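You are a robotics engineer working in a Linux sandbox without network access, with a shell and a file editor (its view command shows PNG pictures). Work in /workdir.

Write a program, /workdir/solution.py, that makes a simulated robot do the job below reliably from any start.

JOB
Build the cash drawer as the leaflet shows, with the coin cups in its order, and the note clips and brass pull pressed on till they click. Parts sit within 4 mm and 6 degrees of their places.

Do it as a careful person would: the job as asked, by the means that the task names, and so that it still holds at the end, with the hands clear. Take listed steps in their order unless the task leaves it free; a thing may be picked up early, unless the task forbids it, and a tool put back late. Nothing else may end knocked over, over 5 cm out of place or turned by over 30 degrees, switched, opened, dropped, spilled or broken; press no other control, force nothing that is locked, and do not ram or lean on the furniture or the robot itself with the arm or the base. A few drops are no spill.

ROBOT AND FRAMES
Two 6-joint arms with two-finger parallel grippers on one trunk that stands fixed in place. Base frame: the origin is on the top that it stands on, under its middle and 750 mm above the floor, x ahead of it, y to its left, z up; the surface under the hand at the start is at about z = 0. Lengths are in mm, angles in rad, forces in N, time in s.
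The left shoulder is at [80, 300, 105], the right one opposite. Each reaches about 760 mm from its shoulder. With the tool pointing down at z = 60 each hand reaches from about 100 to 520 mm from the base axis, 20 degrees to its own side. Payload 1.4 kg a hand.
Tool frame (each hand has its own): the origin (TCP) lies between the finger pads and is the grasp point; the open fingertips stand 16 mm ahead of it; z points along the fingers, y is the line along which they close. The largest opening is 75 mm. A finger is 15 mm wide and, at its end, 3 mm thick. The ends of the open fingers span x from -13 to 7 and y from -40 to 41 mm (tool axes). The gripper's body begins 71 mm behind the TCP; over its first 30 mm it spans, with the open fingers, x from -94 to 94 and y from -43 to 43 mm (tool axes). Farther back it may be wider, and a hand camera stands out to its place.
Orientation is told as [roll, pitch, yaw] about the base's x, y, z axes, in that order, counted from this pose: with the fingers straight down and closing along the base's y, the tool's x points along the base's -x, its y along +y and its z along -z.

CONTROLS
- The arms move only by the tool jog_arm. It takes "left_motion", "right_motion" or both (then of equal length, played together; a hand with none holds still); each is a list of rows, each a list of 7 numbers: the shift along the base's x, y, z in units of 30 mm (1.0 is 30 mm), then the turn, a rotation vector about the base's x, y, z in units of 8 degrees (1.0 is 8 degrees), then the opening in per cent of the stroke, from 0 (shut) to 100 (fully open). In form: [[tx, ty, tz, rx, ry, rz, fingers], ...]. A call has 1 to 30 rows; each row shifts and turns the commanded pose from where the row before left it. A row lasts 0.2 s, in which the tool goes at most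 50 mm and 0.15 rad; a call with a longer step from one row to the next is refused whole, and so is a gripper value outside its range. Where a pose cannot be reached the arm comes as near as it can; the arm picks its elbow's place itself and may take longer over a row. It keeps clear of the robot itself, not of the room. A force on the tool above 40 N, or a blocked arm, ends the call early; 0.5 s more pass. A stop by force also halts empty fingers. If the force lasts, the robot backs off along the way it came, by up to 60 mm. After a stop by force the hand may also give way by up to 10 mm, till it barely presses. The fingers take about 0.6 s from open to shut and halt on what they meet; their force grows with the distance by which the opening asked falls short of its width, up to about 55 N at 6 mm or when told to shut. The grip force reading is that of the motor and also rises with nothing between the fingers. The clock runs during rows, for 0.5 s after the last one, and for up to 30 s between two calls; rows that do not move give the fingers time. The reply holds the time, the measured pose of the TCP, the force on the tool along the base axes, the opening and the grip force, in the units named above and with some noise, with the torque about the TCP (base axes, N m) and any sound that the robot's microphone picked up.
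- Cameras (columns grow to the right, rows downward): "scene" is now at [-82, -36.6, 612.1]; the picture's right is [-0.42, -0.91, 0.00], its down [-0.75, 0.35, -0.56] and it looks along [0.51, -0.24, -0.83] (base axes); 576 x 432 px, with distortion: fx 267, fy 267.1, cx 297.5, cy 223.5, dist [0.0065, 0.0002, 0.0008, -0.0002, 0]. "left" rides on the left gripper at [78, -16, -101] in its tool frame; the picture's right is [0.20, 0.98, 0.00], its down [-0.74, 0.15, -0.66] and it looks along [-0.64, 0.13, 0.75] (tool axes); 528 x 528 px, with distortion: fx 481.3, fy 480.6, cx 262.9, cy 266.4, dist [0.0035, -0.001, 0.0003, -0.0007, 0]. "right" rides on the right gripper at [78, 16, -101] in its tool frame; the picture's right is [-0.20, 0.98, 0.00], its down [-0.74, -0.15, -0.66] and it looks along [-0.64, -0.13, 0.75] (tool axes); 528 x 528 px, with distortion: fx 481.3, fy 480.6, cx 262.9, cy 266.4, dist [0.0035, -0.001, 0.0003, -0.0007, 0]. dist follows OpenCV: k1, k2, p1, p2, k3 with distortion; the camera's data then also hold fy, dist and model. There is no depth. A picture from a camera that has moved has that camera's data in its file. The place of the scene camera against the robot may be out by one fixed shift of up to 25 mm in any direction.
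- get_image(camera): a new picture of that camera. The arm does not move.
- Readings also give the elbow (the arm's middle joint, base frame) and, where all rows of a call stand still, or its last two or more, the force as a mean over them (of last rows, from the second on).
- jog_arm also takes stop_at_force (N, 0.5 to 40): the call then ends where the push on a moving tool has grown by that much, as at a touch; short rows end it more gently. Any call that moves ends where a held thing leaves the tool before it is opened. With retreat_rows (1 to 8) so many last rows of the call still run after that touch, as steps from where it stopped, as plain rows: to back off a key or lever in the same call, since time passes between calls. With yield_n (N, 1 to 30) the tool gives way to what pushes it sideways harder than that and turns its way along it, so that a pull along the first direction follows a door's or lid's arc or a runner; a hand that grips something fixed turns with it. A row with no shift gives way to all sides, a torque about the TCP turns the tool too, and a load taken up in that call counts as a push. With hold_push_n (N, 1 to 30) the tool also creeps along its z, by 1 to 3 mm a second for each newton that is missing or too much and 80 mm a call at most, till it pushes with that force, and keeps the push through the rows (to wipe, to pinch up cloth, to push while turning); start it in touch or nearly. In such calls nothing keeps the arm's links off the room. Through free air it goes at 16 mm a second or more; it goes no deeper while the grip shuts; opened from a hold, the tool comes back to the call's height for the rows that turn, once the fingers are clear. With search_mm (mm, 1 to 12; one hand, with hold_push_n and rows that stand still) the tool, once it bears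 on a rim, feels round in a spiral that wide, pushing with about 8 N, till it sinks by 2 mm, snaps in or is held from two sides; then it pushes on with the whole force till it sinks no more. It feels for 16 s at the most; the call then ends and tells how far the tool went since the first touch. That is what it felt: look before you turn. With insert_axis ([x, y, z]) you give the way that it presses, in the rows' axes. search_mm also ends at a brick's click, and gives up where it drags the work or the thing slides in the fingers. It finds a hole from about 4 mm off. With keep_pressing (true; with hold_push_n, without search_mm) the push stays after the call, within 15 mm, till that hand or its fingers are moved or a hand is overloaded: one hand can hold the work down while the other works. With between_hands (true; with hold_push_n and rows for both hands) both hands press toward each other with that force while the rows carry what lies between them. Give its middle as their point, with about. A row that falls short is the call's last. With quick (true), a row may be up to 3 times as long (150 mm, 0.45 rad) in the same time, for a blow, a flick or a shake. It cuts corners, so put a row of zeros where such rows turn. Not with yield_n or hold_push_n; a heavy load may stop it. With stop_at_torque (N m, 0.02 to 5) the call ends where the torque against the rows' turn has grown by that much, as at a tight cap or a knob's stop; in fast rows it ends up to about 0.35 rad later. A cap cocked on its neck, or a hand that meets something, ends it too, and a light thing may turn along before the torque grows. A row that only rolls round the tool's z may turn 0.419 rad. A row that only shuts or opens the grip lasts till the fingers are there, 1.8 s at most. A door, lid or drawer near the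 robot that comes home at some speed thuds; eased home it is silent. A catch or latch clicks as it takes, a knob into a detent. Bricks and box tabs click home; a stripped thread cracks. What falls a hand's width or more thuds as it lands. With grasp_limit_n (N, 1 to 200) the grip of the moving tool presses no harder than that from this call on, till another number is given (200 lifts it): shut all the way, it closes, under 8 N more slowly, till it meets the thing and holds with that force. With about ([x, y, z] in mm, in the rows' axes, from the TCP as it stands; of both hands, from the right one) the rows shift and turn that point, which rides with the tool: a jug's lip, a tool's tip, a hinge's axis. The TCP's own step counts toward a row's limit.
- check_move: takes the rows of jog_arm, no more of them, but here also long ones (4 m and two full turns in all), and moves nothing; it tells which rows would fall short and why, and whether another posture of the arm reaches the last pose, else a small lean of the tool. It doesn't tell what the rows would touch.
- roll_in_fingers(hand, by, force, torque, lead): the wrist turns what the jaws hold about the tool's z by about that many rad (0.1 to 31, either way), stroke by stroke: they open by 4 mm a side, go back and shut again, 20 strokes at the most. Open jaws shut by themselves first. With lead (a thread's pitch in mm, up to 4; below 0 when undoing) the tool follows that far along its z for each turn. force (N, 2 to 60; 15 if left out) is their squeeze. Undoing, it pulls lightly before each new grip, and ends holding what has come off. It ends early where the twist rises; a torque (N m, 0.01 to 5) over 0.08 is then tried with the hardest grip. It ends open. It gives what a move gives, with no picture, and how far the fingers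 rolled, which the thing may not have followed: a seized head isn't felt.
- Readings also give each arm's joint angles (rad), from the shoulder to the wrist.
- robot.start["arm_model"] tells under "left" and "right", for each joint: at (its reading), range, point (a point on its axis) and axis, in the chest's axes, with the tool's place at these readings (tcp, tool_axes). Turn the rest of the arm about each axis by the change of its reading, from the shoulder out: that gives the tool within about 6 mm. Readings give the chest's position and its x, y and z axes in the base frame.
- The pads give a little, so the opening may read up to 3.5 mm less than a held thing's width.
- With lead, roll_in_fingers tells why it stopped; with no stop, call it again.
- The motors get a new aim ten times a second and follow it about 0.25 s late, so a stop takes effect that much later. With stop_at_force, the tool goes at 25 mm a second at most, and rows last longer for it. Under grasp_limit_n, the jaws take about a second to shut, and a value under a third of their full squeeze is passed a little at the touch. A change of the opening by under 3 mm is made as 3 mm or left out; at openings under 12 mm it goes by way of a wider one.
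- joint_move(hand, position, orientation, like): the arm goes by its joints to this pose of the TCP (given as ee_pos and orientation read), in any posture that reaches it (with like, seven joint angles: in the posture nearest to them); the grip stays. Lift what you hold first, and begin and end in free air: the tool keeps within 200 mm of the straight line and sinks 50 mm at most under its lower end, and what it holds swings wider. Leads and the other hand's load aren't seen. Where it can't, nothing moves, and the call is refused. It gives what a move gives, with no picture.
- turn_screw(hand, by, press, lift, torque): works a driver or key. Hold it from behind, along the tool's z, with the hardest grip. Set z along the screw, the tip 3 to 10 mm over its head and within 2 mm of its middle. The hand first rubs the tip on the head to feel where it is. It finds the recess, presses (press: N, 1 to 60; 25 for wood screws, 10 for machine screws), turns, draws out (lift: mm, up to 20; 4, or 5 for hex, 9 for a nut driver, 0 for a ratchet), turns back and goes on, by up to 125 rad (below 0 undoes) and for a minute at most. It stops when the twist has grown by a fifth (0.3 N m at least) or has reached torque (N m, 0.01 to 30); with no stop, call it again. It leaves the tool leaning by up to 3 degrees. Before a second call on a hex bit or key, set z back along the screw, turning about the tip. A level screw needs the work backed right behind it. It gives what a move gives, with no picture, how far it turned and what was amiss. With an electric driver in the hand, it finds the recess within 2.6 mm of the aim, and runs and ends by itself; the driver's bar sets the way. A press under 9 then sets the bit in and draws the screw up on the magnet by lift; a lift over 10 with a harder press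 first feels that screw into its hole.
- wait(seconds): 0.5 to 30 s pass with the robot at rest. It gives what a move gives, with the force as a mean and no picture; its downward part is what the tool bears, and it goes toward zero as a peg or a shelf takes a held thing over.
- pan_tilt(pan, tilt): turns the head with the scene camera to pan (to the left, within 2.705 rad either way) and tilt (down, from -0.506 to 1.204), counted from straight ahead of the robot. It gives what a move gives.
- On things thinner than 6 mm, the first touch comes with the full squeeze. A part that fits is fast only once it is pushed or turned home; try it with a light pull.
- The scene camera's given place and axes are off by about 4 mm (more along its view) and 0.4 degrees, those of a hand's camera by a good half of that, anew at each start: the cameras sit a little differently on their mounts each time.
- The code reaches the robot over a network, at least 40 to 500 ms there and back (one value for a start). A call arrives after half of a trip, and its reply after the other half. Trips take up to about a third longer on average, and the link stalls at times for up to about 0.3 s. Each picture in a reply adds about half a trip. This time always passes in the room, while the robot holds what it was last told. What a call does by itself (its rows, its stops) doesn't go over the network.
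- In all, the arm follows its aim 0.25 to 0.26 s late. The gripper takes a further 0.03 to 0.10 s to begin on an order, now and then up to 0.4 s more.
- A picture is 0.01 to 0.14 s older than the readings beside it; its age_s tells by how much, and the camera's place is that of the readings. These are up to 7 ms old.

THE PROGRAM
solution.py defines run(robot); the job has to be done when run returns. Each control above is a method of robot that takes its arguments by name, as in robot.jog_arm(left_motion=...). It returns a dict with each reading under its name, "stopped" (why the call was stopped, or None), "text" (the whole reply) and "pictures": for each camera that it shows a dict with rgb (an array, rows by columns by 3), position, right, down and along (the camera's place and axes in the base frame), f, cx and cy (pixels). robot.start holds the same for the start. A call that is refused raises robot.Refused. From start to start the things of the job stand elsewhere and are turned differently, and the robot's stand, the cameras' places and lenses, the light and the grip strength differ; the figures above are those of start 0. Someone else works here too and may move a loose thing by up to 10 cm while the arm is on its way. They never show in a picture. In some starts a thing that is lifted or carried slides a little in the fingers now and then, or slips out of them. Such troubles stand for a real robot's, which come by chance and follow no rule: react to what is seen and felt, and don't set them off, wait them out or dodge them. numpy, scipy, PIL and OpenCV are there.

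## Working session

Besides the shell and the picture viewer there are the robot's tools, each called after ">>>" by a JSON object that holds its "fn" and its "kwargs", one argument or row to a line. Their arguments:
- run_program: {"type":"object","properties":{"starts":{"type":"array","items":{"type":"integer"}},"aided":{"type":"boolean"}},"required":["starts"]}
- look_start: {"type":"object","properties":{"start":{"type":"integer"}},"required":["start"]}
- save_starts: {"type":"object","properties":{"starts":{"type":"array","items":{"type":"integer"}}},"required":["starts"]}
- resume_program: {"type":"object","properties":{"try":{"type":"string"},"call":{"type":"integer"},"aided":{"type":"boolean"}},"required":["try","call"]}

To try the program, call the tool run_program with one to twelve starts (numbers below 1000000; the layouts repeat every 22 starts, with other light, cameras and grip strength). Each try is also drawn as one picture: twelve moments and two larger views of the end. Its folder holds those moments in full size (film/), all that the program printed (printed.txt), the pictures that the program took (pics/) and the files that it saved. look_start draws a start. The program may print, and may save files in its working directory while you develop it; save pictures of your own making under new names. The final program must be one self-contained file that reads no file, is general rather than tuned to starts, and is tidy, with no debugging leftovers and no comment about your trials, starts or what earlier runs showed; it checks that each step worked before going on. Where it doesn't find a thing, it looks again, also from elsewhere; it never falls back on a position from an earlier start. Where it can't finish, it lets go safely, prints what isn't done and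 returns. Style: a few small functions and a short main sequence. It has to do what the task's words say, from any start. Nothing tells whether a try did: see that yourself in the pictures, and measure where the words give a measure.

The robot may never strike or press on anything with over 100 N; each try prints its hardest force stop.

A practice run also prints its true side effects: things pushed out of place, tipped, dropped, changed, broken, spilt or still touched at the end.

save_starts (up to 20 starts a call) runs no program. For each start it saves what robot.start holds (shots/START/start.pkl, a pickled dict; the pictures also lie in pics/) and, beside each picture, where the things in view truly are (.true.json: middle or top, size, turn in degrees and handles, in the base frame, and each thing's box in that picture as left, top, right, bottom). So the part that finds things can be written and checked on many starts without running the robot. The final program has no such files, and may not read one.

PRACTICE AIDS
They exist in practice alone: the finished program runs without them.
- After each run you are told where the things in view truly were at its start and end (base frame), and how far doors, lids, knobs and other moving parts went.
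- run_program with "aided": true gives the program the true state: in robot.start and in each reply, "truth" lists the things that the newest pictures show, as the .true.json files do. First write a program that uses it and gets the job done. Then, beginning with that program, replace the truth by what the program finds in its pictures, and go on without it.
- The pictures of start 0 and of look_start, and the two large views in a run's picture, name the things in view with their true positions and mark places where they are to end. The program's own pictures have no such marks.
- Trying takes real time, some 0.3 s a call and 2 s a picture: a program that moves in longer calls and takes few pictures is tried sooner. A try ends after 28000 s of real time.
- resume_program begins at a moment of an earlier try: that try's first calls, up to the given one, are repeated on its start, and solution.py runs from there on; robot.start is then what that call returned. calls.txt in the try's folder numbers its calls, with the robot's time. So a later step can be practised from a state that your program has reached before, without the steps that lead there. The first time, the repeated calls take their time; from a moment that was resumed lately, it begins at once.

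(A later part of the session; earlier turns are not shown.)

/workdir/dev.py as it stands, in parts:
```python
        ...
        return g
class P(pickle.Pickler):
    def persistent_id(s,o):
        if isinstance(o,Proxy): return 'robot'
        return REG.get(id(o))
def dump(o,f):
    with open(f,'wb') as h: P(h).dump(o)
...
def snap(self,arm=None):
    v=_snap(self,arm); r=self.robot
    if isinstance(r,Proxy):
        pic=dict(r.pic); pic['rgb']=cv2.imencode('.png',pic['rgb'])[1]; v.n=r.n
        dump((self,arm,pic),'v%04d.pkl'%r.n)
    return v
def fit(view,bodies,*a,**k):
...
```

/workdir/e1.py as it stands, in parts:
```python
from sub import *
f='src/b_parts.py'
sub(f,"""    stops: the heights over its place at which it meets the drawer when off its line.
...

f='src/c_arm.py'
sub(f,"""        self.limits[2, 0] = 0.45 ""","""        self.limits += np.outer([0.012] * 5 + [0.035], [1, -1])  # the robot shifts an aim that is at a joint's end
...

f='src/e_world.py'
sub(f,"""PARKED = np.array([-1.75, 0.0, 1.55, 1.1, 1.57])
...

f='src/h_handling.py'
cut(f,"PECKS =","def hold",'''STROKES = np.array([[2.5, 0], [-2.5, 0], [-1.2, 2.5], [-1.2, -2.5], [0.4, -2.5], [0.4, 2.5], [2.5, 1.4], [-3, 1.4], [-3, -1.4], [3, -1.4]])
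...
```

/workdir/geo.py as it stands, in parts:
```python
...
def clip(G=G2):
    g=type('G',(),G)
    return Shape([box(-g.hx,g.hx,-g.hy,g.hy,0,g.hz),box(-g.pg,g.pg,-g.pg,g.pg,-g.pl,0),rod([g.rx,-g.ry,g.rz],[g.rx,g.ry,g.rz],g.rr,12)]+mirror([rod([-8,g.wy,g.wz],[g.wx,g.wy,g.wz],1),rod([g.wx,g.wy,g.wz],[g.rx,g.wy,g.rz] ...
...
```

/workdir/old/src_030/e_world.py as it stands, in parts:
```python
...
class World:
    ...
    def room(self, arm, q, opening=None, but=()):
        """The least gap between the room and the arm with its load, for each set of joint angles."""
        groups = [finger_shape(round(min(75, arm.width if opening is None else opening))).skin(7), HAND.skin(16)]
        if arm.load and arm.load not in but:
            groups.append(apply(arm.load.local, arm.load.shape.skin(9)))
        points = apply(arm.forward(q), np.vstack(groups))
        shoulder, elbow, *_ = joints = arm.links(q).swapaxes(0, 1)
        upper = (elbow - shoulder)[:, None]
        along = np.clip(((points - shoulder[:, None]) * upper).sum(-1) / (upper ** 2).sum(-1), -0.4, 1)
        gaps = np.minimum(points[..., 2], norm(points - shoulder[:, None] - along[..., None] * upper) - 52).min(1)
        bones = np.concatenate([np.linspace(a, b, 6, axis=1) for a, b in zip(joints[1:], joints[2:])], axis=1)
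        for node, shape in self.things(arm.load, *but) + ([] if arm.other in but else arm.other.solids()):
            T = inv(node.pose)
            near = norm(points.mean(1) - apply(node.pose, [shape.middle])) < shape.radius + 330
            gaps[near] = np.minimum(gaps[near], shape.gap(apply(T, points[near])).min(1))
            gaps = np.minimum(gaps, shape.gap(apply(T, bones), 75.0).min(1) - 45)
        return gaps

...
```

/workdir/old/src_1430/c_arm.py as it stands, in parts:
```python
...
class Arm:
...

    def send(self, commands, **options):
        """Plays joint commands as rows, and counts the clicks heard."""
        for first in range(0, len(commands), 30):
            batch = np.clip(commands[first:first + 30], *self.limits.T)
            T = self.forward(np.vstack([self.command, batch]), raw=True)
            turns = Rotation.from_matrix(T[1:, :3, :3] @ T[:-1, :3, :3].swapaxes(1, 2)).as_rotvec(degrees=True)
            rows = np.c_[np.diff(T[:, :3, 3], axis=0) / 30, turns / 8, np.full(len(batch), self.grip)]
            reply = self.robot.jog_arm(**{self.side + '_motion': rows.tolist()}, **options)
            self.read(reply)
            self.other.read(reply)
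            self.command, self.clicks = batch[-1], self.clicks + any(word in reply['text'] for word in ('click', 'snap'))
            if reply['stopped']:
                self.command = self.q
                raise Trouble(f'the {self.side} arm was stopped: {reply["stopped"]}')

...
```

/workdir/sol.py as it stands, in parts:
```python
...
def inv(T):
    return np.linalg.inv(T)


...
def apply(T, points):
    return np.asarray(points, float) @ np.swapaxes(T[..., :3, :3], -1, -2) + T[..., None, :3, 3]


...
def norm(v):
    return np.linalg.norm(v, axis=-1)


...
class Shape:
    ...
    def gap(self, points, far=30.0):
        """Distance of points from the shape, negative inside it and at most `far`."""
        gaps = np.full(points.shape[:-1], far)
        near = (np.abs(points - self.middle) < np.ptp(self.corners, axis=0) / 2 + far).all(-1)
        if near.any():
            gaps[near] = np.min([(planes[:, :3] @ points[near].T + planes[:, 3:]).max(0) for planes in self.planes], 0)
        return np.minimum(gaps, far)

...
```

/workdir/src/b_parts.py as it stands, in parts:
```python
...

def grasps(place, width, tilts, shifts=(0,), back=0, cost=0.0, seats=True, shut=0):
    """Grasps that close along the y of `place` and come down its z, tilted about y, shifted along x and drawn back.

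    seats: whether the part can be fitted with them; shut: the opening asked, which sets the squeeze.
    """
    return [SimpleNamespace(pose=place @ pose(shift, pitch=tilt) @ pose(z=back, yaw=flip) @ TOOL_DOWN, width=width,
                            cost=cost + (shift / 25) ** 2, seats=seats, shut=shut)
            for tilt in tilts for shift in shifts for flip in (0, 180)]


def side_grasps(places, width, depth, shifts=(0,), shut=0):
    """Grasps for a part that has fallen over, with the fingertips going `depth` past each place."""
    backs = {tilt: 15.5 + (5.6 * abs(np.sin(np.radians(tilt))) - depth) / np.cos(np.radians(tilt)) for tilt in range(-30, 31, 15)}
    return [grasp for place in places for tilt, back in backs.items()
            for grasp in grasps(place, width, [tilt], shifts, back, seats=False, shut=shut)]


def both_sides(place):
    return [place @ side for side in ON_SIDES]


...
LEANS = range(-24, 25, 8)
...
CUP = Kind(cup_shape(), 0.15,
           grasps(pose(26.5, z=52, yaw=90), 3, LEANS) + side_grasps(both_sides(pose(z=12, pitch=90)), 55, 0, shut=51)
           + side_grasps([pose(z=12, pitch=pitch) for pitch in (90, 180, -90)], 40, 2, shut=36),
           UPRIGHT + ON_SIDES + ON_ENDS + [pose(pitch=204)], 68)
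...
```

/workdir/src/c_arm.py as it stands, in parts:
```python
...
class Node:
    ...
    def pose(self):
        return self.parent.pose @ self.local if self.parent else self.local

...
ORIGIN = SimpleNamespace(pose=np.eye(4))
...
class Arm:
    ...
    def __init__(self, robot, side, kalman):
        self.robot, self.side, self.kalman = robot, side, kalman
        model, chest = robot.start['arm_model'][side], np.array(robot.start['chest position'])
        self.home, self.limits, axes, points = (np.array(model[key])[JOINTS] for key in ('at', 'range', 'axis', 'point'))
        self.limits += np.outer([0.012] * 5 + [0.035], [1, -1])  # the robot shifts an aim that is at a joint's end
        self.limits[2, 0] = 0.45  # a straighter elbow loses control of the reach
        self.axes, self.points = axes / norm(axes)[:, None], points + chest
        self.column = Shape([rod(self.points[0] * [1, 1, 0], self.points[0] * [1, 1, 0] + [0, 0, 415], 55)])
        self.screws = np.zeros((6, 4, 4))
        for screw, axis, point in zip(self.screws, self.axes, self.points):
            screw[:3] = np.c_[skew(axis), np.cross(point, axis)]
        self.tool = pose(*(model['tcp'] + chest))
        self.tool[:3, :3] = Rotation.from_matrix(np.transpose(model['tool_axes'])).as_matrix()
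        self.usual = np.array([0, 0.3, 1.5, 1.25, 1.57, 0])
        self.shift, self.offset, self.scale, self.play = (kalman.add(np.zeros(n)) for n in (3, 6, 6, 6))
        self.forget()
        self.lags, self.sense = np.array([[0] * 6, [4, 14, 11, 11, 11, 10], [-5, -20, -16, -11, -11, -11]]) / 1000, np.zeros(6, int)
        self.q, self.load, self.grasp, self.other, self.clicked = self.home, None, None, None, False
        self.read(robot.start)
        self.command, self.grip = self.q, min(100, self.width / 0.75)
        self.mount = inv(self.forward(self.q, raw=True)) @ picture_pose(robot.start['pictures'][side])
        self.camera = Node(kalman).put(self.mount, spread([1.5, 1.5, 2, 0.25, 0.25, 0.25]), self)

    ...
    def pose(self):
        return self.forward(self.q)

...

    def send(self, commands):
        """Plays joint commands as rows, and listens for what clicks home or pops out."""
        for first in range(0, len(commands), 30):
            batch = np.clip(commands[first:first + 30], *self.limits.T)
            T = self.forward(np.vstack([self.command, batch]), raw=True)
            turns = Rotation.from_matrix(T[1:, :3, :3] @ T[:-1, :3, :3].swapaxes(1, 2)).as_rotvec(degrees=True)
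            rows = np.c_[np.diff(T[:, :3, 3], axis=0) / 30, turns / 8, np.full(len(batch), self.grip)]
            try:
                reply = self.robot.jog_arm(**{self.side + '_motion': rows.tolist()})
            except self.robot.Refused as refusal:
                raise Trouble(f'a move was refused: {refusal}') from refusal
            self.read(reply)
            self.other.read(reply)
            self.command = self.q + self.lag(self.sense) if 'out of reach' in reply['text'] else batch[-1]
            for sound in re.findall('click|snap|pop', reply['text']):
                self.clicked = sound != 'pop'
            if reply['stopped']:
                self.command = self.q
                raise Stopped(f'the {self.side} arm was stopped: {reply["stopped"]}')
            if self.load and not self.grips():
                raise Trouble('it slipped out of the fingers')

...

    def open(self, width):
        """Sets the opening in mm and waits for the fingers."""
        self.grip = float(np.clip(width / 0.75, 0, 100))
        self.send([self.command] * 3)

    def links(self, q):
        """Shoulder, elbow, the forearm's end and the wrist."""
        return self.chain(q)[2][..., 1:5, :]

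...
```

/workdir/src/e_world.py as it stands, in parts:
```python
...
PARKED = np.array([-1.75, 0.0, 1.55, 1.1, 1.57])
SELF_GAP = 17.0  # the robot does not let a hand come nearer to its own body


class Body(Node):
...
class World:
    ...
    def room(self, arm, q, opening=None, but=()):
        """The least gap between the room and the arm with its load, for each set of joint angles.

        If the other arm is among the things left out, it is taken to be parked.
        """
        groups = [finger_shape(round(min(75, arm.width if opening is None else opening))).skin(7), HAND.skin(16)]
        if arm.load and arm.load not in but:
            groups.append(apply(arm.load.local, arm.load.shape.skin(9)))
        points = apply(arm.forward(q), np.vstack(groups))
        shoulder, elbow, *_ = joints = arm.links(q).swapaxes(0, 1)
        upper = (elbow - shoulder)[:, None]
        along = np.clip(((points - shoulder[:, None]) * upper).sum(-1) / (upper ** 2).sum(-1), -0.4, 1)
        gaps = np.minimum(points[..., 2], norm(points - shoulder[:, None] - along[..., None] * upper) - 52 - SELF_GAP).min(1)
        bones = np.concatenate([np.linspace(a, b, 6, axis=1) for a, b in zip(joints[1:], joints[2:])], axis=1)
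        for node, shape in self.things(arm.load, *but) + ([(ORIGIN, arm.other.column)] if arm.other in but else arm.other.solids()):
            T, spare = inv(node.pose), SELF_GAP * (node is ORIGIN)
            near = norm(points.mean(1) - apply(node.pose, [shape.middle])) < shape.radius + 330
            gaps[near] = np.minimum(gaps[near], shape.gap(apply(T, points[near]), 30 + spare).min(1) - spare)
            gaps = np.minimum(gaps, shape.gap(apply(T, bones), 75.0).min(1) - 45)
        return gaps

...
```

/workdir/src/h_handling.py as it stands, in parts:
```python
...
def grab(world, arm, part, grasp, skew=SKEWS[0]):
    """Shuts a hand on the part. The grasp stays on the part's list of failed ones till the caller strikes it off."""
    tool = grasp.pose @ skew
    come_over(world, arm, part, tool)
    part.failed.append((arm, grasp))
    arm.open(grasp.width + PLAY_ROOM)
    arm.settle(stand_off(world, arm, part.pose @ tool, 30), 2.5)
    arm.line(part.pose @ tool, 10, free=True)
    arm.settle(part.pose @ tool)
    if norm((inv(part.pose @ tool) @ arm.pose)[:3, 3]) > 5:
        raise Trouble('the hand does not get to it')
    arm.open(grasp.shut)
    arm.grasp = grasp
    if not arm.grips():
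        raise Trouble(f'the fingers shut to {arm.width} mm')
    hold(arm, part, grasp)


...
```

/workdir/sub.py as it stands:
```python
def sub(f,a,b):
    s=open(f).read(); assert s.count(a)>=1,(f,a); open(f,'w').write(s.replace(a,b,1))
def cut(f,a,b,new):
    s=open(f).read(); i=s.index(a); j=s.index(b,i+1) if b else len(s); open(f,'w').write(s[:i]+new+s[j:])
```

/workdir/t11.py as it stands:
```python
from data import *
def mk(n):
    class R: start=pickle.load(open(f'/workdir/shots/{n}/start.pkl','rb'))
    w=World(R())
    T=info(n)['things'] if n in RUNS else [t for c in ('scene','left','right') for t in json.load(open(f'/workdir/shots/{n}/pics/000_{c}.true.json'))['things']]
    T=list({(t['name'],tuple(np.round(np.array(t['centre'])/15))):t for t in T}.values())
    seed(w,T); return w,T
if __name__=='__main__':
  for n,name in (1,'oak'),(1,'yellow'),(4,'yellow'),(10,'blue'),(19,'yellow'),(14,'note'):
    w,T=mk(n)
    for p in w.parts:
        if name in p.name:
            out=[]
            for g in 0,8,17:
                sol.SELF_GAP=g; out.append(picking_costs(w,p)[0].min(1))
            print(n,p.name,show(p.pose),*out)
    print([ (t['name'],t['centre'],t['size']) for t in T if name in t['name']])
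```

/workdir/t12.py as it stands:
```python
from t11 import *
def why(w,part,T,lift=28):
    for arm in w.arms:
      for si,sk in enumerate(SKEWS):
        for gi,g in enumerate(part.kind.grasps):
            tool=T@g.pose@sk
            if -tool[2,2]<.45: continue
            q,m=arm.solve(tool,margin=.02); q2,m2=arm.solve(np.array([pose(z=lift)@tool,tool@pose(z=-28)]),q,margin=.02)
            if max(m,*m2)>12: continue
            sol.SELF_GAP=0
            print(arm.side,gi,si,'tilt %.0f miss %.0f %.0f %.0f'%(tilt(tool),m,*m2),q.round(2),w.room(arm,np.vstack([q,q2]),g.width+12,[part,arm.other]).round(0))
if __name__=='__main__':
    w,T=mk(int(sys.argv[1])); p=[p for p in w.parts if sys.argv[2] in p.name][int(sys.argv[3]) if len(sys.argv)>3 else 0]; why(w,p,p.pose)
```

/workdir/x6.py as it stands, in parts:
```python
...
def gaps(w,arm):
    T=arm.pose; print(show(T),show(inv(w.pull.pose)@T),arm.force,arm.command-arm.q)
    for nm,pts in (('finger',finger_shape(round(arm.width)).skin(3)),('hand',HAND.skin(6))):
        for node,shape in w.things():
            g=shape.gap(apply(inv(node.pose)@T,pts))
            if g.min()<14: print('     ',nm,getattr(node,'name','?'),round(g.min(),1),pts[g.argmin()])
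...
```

```bash
cd /workdir && python t12.py 4 yellow | grep right | head; python t12.py 14 note 1 | sort -t'[' -k3 | head -20; python - <<'EOF'
import cv2
ims=[cv2.imread(f'shots/{n}/pics/000_scene.png') for n in (4,14)]
cv2.imwrite('tmp/a.png',cv2.resize(cv2.hconcat(ims),None,fx=1.5,fy=1.5))
EOF
```

```text
right 24 0 tilt 60 miss 0 0 0 [ 1.73  1.2   0.85  0.97  2.61 -1.71] [-44. -44. -40.]
right 25 0 tilt 60 miss 0 0 0 [1.64 1.09 0.77 1.02 2.6  1.27] [-44. -44. -43.]
right 62 0 tilt 60 miss 0 0 0 [ 1.28  0.6   1.8  -0.24  1.13 -0.28] [-24.   1. -10.]
right 24 1 tilt 60 miss 0 0 0 [ 1.73  1.27  0.71  1.04  2.61 -1.5 ] [-45. -48. -41.]
right 25 1 tilt 60 miss 0 0 0 [1.64 1.03 0.89 0.95 2.6  1.47] [-44. -44. -40.]
right 62 1 tilt 60 miss 0 0 0 [ 1.26  0.62  1.77 -0.23  1.11 -0.08] [-28.  -0. -14.]
right 24 2 tilt 60 miss 0 0 0 [ 1.72  1.15  0.96  0.91  2.61 -1.93] [-44. -44. -40.]
right 25 2 tilt 60 miss 0 1 0 [1.65 1.17 0.61 1.1  2.6  1.06] [-45. -45. -49.]
right 62 2 tilt 60 miss 0 0 0 [ 1.29  0.59  1.82 -0.26  1.14 -0.48] [-28.  -2. -14.]
right 12 3 tilt 26 miss 1 6 2 [ 1.58  1.16  0.47  1.25  1.94 -1.87] [-63. -57. -51.]
left 38 7 tilt 29 miss 0 0 0 [0.48 0.94 1.04 1.25 1.07 1.46] [ -7. -10. -14.]
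left 38 6 tilt 31 miss 0 0 0 [0.47 0.9  1.13 1.21 1.03 1.66] [ -7. -13. -11.]
left 38 8 tilt 33 miss 0 0 0 [0.46 0.85 1.22 1.16 1.   1.86] [-10.  -6.  -6.]
left 36 7 tilt 16 miss 0 1 2 [0.55 0.97 0.87 1.4  1.31 1.57] [-12. -10. -11.]
left 39 1 tilt 30 miss 0 0 0 [ 0.64  0.69  1.32  0.95  1.08 -1.4 ] [-13.  -8. -12.]
left 39 4 tilt 29 miss 0 0 0 [ 0.64  0.88  0.97  1.29  1.06 -1.5 ] [-14. -12. -15.]
left 37 4 tilt 16 miss 0 7 8 [ 0.73  1.02  0.69  1.48  1.3  -1.39] [-15.   1.   0.]
left 36 2 tilt 15 miss 6 6 3 [0.56 0.7  1.35 1.03 1.31 2.  ] [-2.  3.  2.]
left 39 2 tilt 30 miss 0 0 0 [ 0.63  0.76  1.19  1.01  1.08 -1.  ] [-3.  3.  1.]
left 37 2 tilt 15 miss 0 0 0 [ 0.72  0.87  0.96  1.2   1.33 -0.94] [-3.  3.  2.]
right 30 8 tilt 29 miss 0 0 0 [ 0.58  0.55  1.54  0.75  1.15 -0.86] [-3.  3.  2.]
right 32 8 tilt 16 miss 0 0 0 [ 0.64  0.77  1.16  1.12  1.31 -0.83] [-3.  3.  2.]
right 34 2 tilt 0 miss 0 0 0 [ 0.74  0.91  0.92  1.31  1.57 -0.73] [-3.  3.  3.]
left 39 8 tilt 29 miss 0 0 0 [ 0.66  0.62  1.44  0.75  1.18 -0.9 ] [-3.  4.  0.]
right 32 2 tilt 15 miss 0 0 0 [ 0.68  0.64  1.37  0.91  1.43 -0.77] [-3.  4.  3.]
left 37 8 tilt 16 miss 0 0 0 [ 0.76  0.72  1.25  0.94  1.43 -0.88] [-3.  5.  3.]
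left 32 0 tilt 15 miss 2 6 8 [0.74 0.94 0.85 1.47 1.81 2.  ] [-4.  2.  1.]
right 32 6 tilt 17 miss 0 0 0 [ 0.62  0.77  1.16  1.1   1.29 -0.64] [-4.  2.  1.]
right 30 6 tilt 31 miss 0 0 0 [ 0.55  0.57  1.53  0.73  1.12 -0.67] [-4.  2.  3.]
left 38 5 tilt 29 miss 10 10 5 [0.49 0.58 1.68 0.65 1.11 2.  ] [-4.  3.  1.]
```

View /workdir/tmp/a.png

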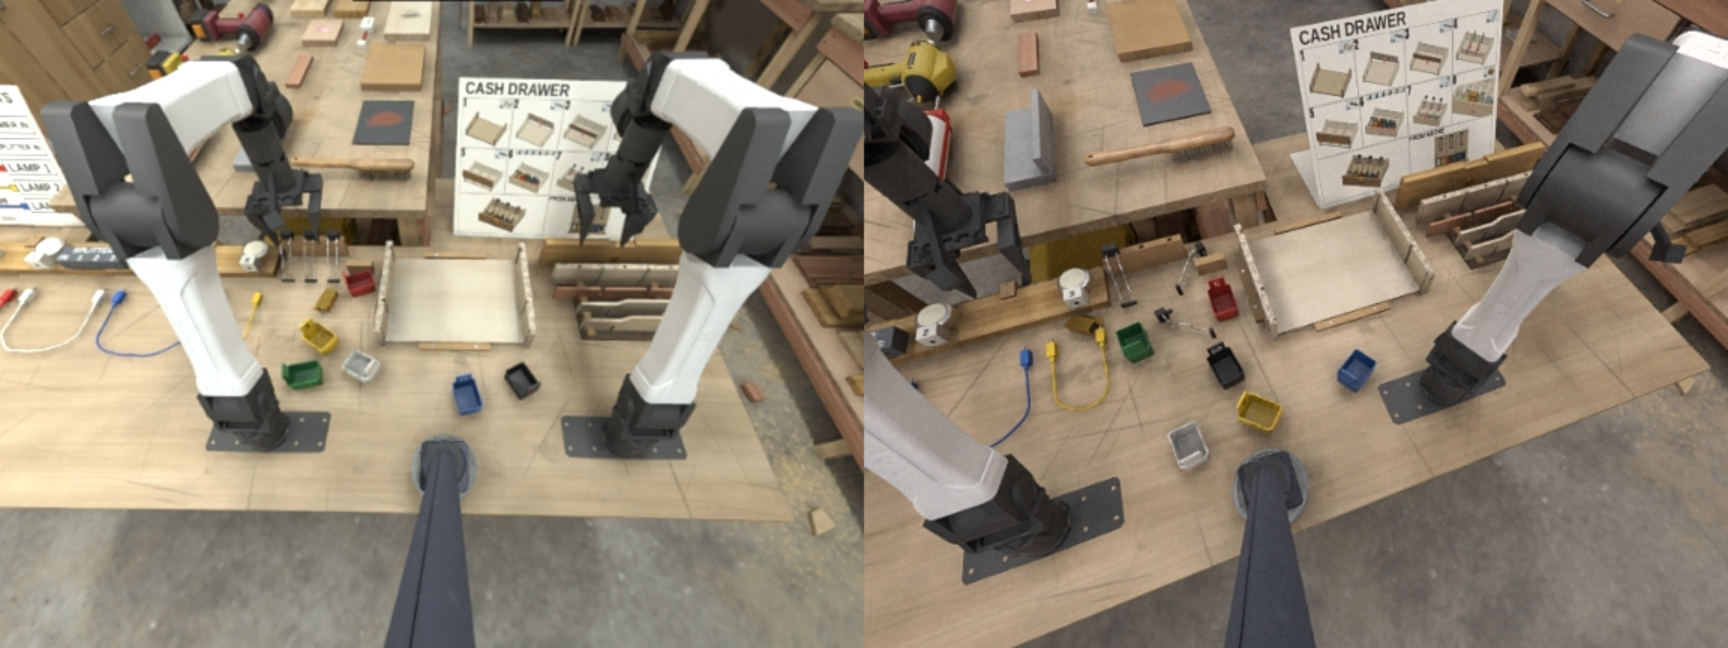

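```bash
cd /workdir && grep -h "LOCATED note\|LEG note\|^note clip:\|LOCATED brass" runs/030_start14/log.txt | cut -c1-130 | head -30; echo; grep -h "LOCATED note\|LEG note\|^note clip:\|LOCATED brass" runs/030_start18/log.txt | cut -c1-130 | head -30
```

```text
LOCATED brass pull [84] (416.2 -9.5 29.7 | 0.30 -0.11 0.31)
LOCATED note clip [92] (463.5 174.1 48.0 | -4.73 0.75 52.37)
LOCATED note clip [105] (438.3 64.8 12.8 | -90.00 0.03 2.06)
LOCATED note clip [120] (103.7 -90.2 12.8 | -89.99 0.01 79.76)
LEG note clip  left grasp 3 tilt 32 skew 0 -> (210.0 65.0 10.0 | 0.00 25.70 158.45) 2s
LEG note clip  left grasp 27 tilt 15 skew 0 -> PASS home tilt 8 3s
note clip: the hand does not get to it
note clip: the left arm was held back
LOCATED note clip [1317] (103.7 -90.9 12.8 | -89.98 -0.08 80.80)
LEG note clip  left grasp 25 tilt 0 skew 0 -> PASS home tilt 8 0s
note clip: the left arm was held back
LOCATED note clip [1328] (438.2 64.9 13.1 | -90.02 0.03 1.99)
LEG note clip  left grasp 25 tilt 0 skew 0 -> PASS home tilt 8 0s
note clip: it does not show in the hand
LOCATED note clip [1359] (54.7 105.9 19.5 | -179.99 -39.17 131.77)
LEG note clip  left grasp 27 tilt 15 skew 0 -> PASS home tilt 8 2s
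note clip: the left arm was held back
LOCATED note clip [1371] (103.1 -91.3 13.0 | -89.92 -0.05 80.85)
LEG note clip  right grasp 8 tilt 17 skew 0 -> home tilt 8 0s
LEG note clip ASIDE right grasp 24 tilt 0 skew 0 -> (250.0 25.0 12.9 | -90.00 0.00 -67.19) 6s
LEG note clip ASIDE left grasp 24 tilt 0 skew 0 -> (405.0 105.0 12.9 | -90.00 0.00 -12.33) 4s
note clip: the left arm was held back
LOCATED note clip [1451] (54.5 105.7 19.5 | -179.94 -39.30 131.13)
LEG note clip ASIDE left grasp 24 tilt 0 skew 0 -> (225.0 115.0 12.9 | -90.00 0.00 -49.41) 4s
note clip: the left arm was held back
LOCATED note clip [1463] (54.5 105.8 19.5 | -179.94 -39.26 131.06)
LEG note clip ASIDE left grasp 24 tilt 0 skew 0 -> (110.0 -40.0 12.9 | -90.00 0.00 -173.37) 4s
note clip: the hand does not get to it
LOCATED note clip [1486] (54.7 106.0 19.6 | -179.90 -39.34 131.00)
LEG note clip ASIDE right grasp 25 tilt 0 skew 0 -> (205.0 130.0 12.9 | -90.00 0.00 -32.33) 5s
```

```bash
cd /workdir && cat > e2.py <<'EOF'
from sub import *
f='src/b_parts.py'
sub(f,"cost=0.0, seats=True, shut=0):","cost=0.0, seats=True, squeeze=200):")
sub(f,"shut: the opening asked, which sets the squeeze.","squeeze: the most that the fingers may press, in N.")
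sub(f,"seats=seats, shut=shut)","seats=seats, squeeze=squeeze)")
sub(f,"shifts=(0,), shut=0):","shifts=(0,), squeeze=200):")
sub(f,"seats=False, shut=shut)]","seats=False, squeeze=squeeze)]")
sub(f,"""           grasps(pose(26.5, z=52, yaw=90), 3, LEANS) + side_grasps(both_sides(pose(z=12, pitch=90)), 55, 0, shut=51)
           + side_grasps([pose(z=12, pitch=pitch) for pitch in (90, 180, -90)], 40, 2, shut=36),""",
"""           grasps(pose(26.5, z=52, yaw=90), 3, LEANS) + grasps(pose(26.5, z=52, yaw=90), 3, (-48, -36, 36, 48), cost=2, seats=False)
           + grasps(pose(z=26), 42, range(-45, 46, 15), cost=4, seats=False, squeeze=20)
           + side_grasps(both_sides(pose(z=12, pitch=90)), 55, 0, squeeze=20)
           + side_grasps([pose(z=12, pitch=pitch) for pitch in (90, 180, -90)], 40, 2, squeeze=20),""")
f='src/c_arm.py'
sub(f,"def send(self, commands):","def send(self, commands, **options):")
sub(f,"rows.tolist()})","rows.tolist()}, **options)")
cut(f,"    def open(","    def links",'''    def open(self, width, squeeze=200):
        """Sets the opening in mm and the limit of the grip's force, and waits for the fingers."""
        options = {} if squeeze == self.squeeze else {'grasp_limit_n': squeeze}
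        self.grip, self.squeeze = float(np.clip(width / 0.75, 0, 100)), squeeze
        self.send([self.command] * 3, **options)

''')
sub(f,"self.command, self.grip = self.q, min(100, self.width / 0.75)","self.command, self.grip, self.squeeze = self.q, min(100, self.width / 0.75), 200")
f='src/h_handling.py'
sub(f,"arm.open(grasp.shut)","arm.open(0, grasp.squeeze)")
f='src/e_world.py'
sub(f,"""SELF_GAP = 17.0  # the robot does not let a hand come nearer to its own body

""","""

def self_gap(gap):
    \"\"\"What a gap between a hand and the robot's body is worth: the robot may refuse the last 17 mm.\"\"\"
    return np.maximum(gap - 17, gap / 4)

""")
sub(f,"norm(points - shoulder[:, None] - along[..., None] * upper) - 52 - SELF_GAP).min(1)","self_gap(norm(points - shoulder[:, None] - along[..., None] * upper) - 52)).min(1)")
sub(f,"T, spare = inv(node.pose), SELF_GAP * (node is ORIGIN)","T = inv(node.pose)")
sub(f,"""            gaps[near] = np.minimum(gaps[near], shape.gap(apply(T, points[near]), 30 + spare).min(1) - spare)
""","""            if node is ORIGIN:
                gaps[near] = np.minimum(gaps[near], self_gap(shape.gap(points[near], 47.0).min(1)))
            else:
                gaps[near] = np.minimum(gaps[near], shape.gap(apply(T, points[near])).min(1))
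""")
EOF
python e2.py && python build.py && time python t9.py '[1,4,10,19,9,17,12,8]' 2>&1 | cut -c1-330
```

```text
1 y=-215 | yellow cup l3+0,r1+3, | note clip l3+0,r0+3, | note clip r3+0,l0+3P0, | note clip l3+0,r0+3, (28s)
4 y=-15 | red cup l0+0,l0+3, | yellow cup r8+4s,r0+0,r0+3, | note clip l3+3, | note clip l3+3, | note clip l3+7, | brass pull l0+0,l0+0, (31s)
10 y=-165 | green cup r0+0,r0+3, | blue cup aside-black-r0+0,l9+4s,r0+3, | yellow cup r3+3, | note clip l3+0,r0+0,r0+3, | note clip l3+4, | note clip l3+0,r0+3, (29s)
19 y=-215 | yellow cup r6+4s, | note clip l3+0,r0+3, | note clip r3+3, | note clip l3+0,r1+2, (20s)
9 y=-215 | yellow cup r2+4, | white cup r5+3s, | note clip l3+0,r1+2, | note clip r3+3, | note clip l3+0,r1+3, (23s)
17 y=-165 | red cup r0+0,r0+3, | green cup r3+6, | blue cup r0+8, | black cup r6+3, | note clip l3+0,r0+3, | note clip l3+4, | note clip l3+0,r0+3, | brass pull r6+1s,r0+0, (26s)
12 y=-265 | note clip l3+0,r0+3, | note clip r3+3, | note clip r3+3, | brass pull l12+0s,r0+0, (20s)
8 y=-165 | red cup l3+4, | black cup l0+0,r3+3, | note clip l3+0,r0+3, | note clip l3+4, | note clip l0+2P0, (18s)
real	1m41.615s
user	3m11.766s
sys	0m1.740s
```

```bash
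cd /workdir && cat data.py | head -20; du -s runs/* | sort -rn | head -5; du -sh runs/030_start14/* | sort -rh | head -5; ls runs/030_start14 | sed 's/[0-9]\+/N/g' | sort | uniq -c; ls -la runs/030_start14/v1000.pkl runs/030_start14/v09*.pkl | head -3
```

```text
from dev import *
import json,glob
S.quiet=True
RUNS={int(d.split('start')[1]):d for d in sorted(glob.glob('/workdir/runs/02[56]_start*')) if os.path.exists(d+'/things.json')}
def info(n): return json.load(open(RUNS[n]+'/things.json'))
def view_of(n,k): 
    w,a,v=replay(RUNS[n]+'/v%04d.pkl'%k); return w,a,v
def sheet(ims,cols,f='tmp/a.png'):
    h=max(i.shape[0] for i in ims); w=max(i.shape[1] for i in ims); rows=-(-len(ims)//cols); out=np.zeros((rows*h,cols*w,3),np.uint8)
    for k,i in enumerate(ims): out[k//cols*h:k//cols*h+i.shape[0],k%cols*w:k%cols*w+i.shape[1]]=i
    cv2.imwrite('/workdir/'+f,out[...,::-1])
def label(im,s):
    im=np.ascontiguousarray(im); cv2.putText(im,s,(3,14),0,.5,(255,255,0),1,cv2.LINE_AA); return im
def head(n,which=0):
    w,_=load(glob.glob(RUNS[n]+'/ck*.pkl')[0]); _,_,pic=load(RUNS[n]+'/v%04d.pkl'%info(n)['heads'][which]); pic['rgb']=cv2.imdecode(pic['rgb'],1)
    w.head.base=picture_pose(pic); v=View(pic,w.head,[(b,b.shape) for b in w.bodies if b.known]); ok=w.orient(v); return w,v
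8401216	runs/030_start18
7315328	runs/030_start8
5077704	runs/030_start6
4016880	runs/029_start5
3951428	runs/029_start3
74M	runs/030_start14/v0008.pkl
62M	runs/030_start14/v0034.pkl
62M	runs/030_start14/v0031.pkl
62M	runs/030_start14/v0029.pkl
62M	runs/030_start14/v0027.pkl
      1 calls.txt
      1 film
      1 film.png
      1 log.txt
     13 oN.jpg
      1 pics
      1 printed.txt
      1 solution.py
     13 vN.pklls: cannot access 'runs/030_start14/v1000.pkl': No such file or directory
ls: cannot access 'runs/030_start14/v09*.pkl': No such file or directory
```

```bash
cd /workdir && rm -f runs/02[789]*/v*.pkl runs/030*/v*.pkl && python - <<'EOF'
from sub import *
sub('dev.py',"        dump((self,arm,pic),'v%04d.pkl'%r.n)\n","        keep,self.overview=self.overview,None; dump((self,arm,pic),'v%04d.pkl'%r.n); self.overview=keep\n")
sub('dev.py',"class P(pickle","View.__getstate__=lambda s:{**vars(s),'maps':{}}\nclass P(pickle")
EOF
du -sh runs; du -s runs/* | sort -rn | head -4
```

```text
3.2G	runs
825032	runs/030_start18
688684	runs/030_start8
320008	runs/029_start5
293736	runs/030_start6
```

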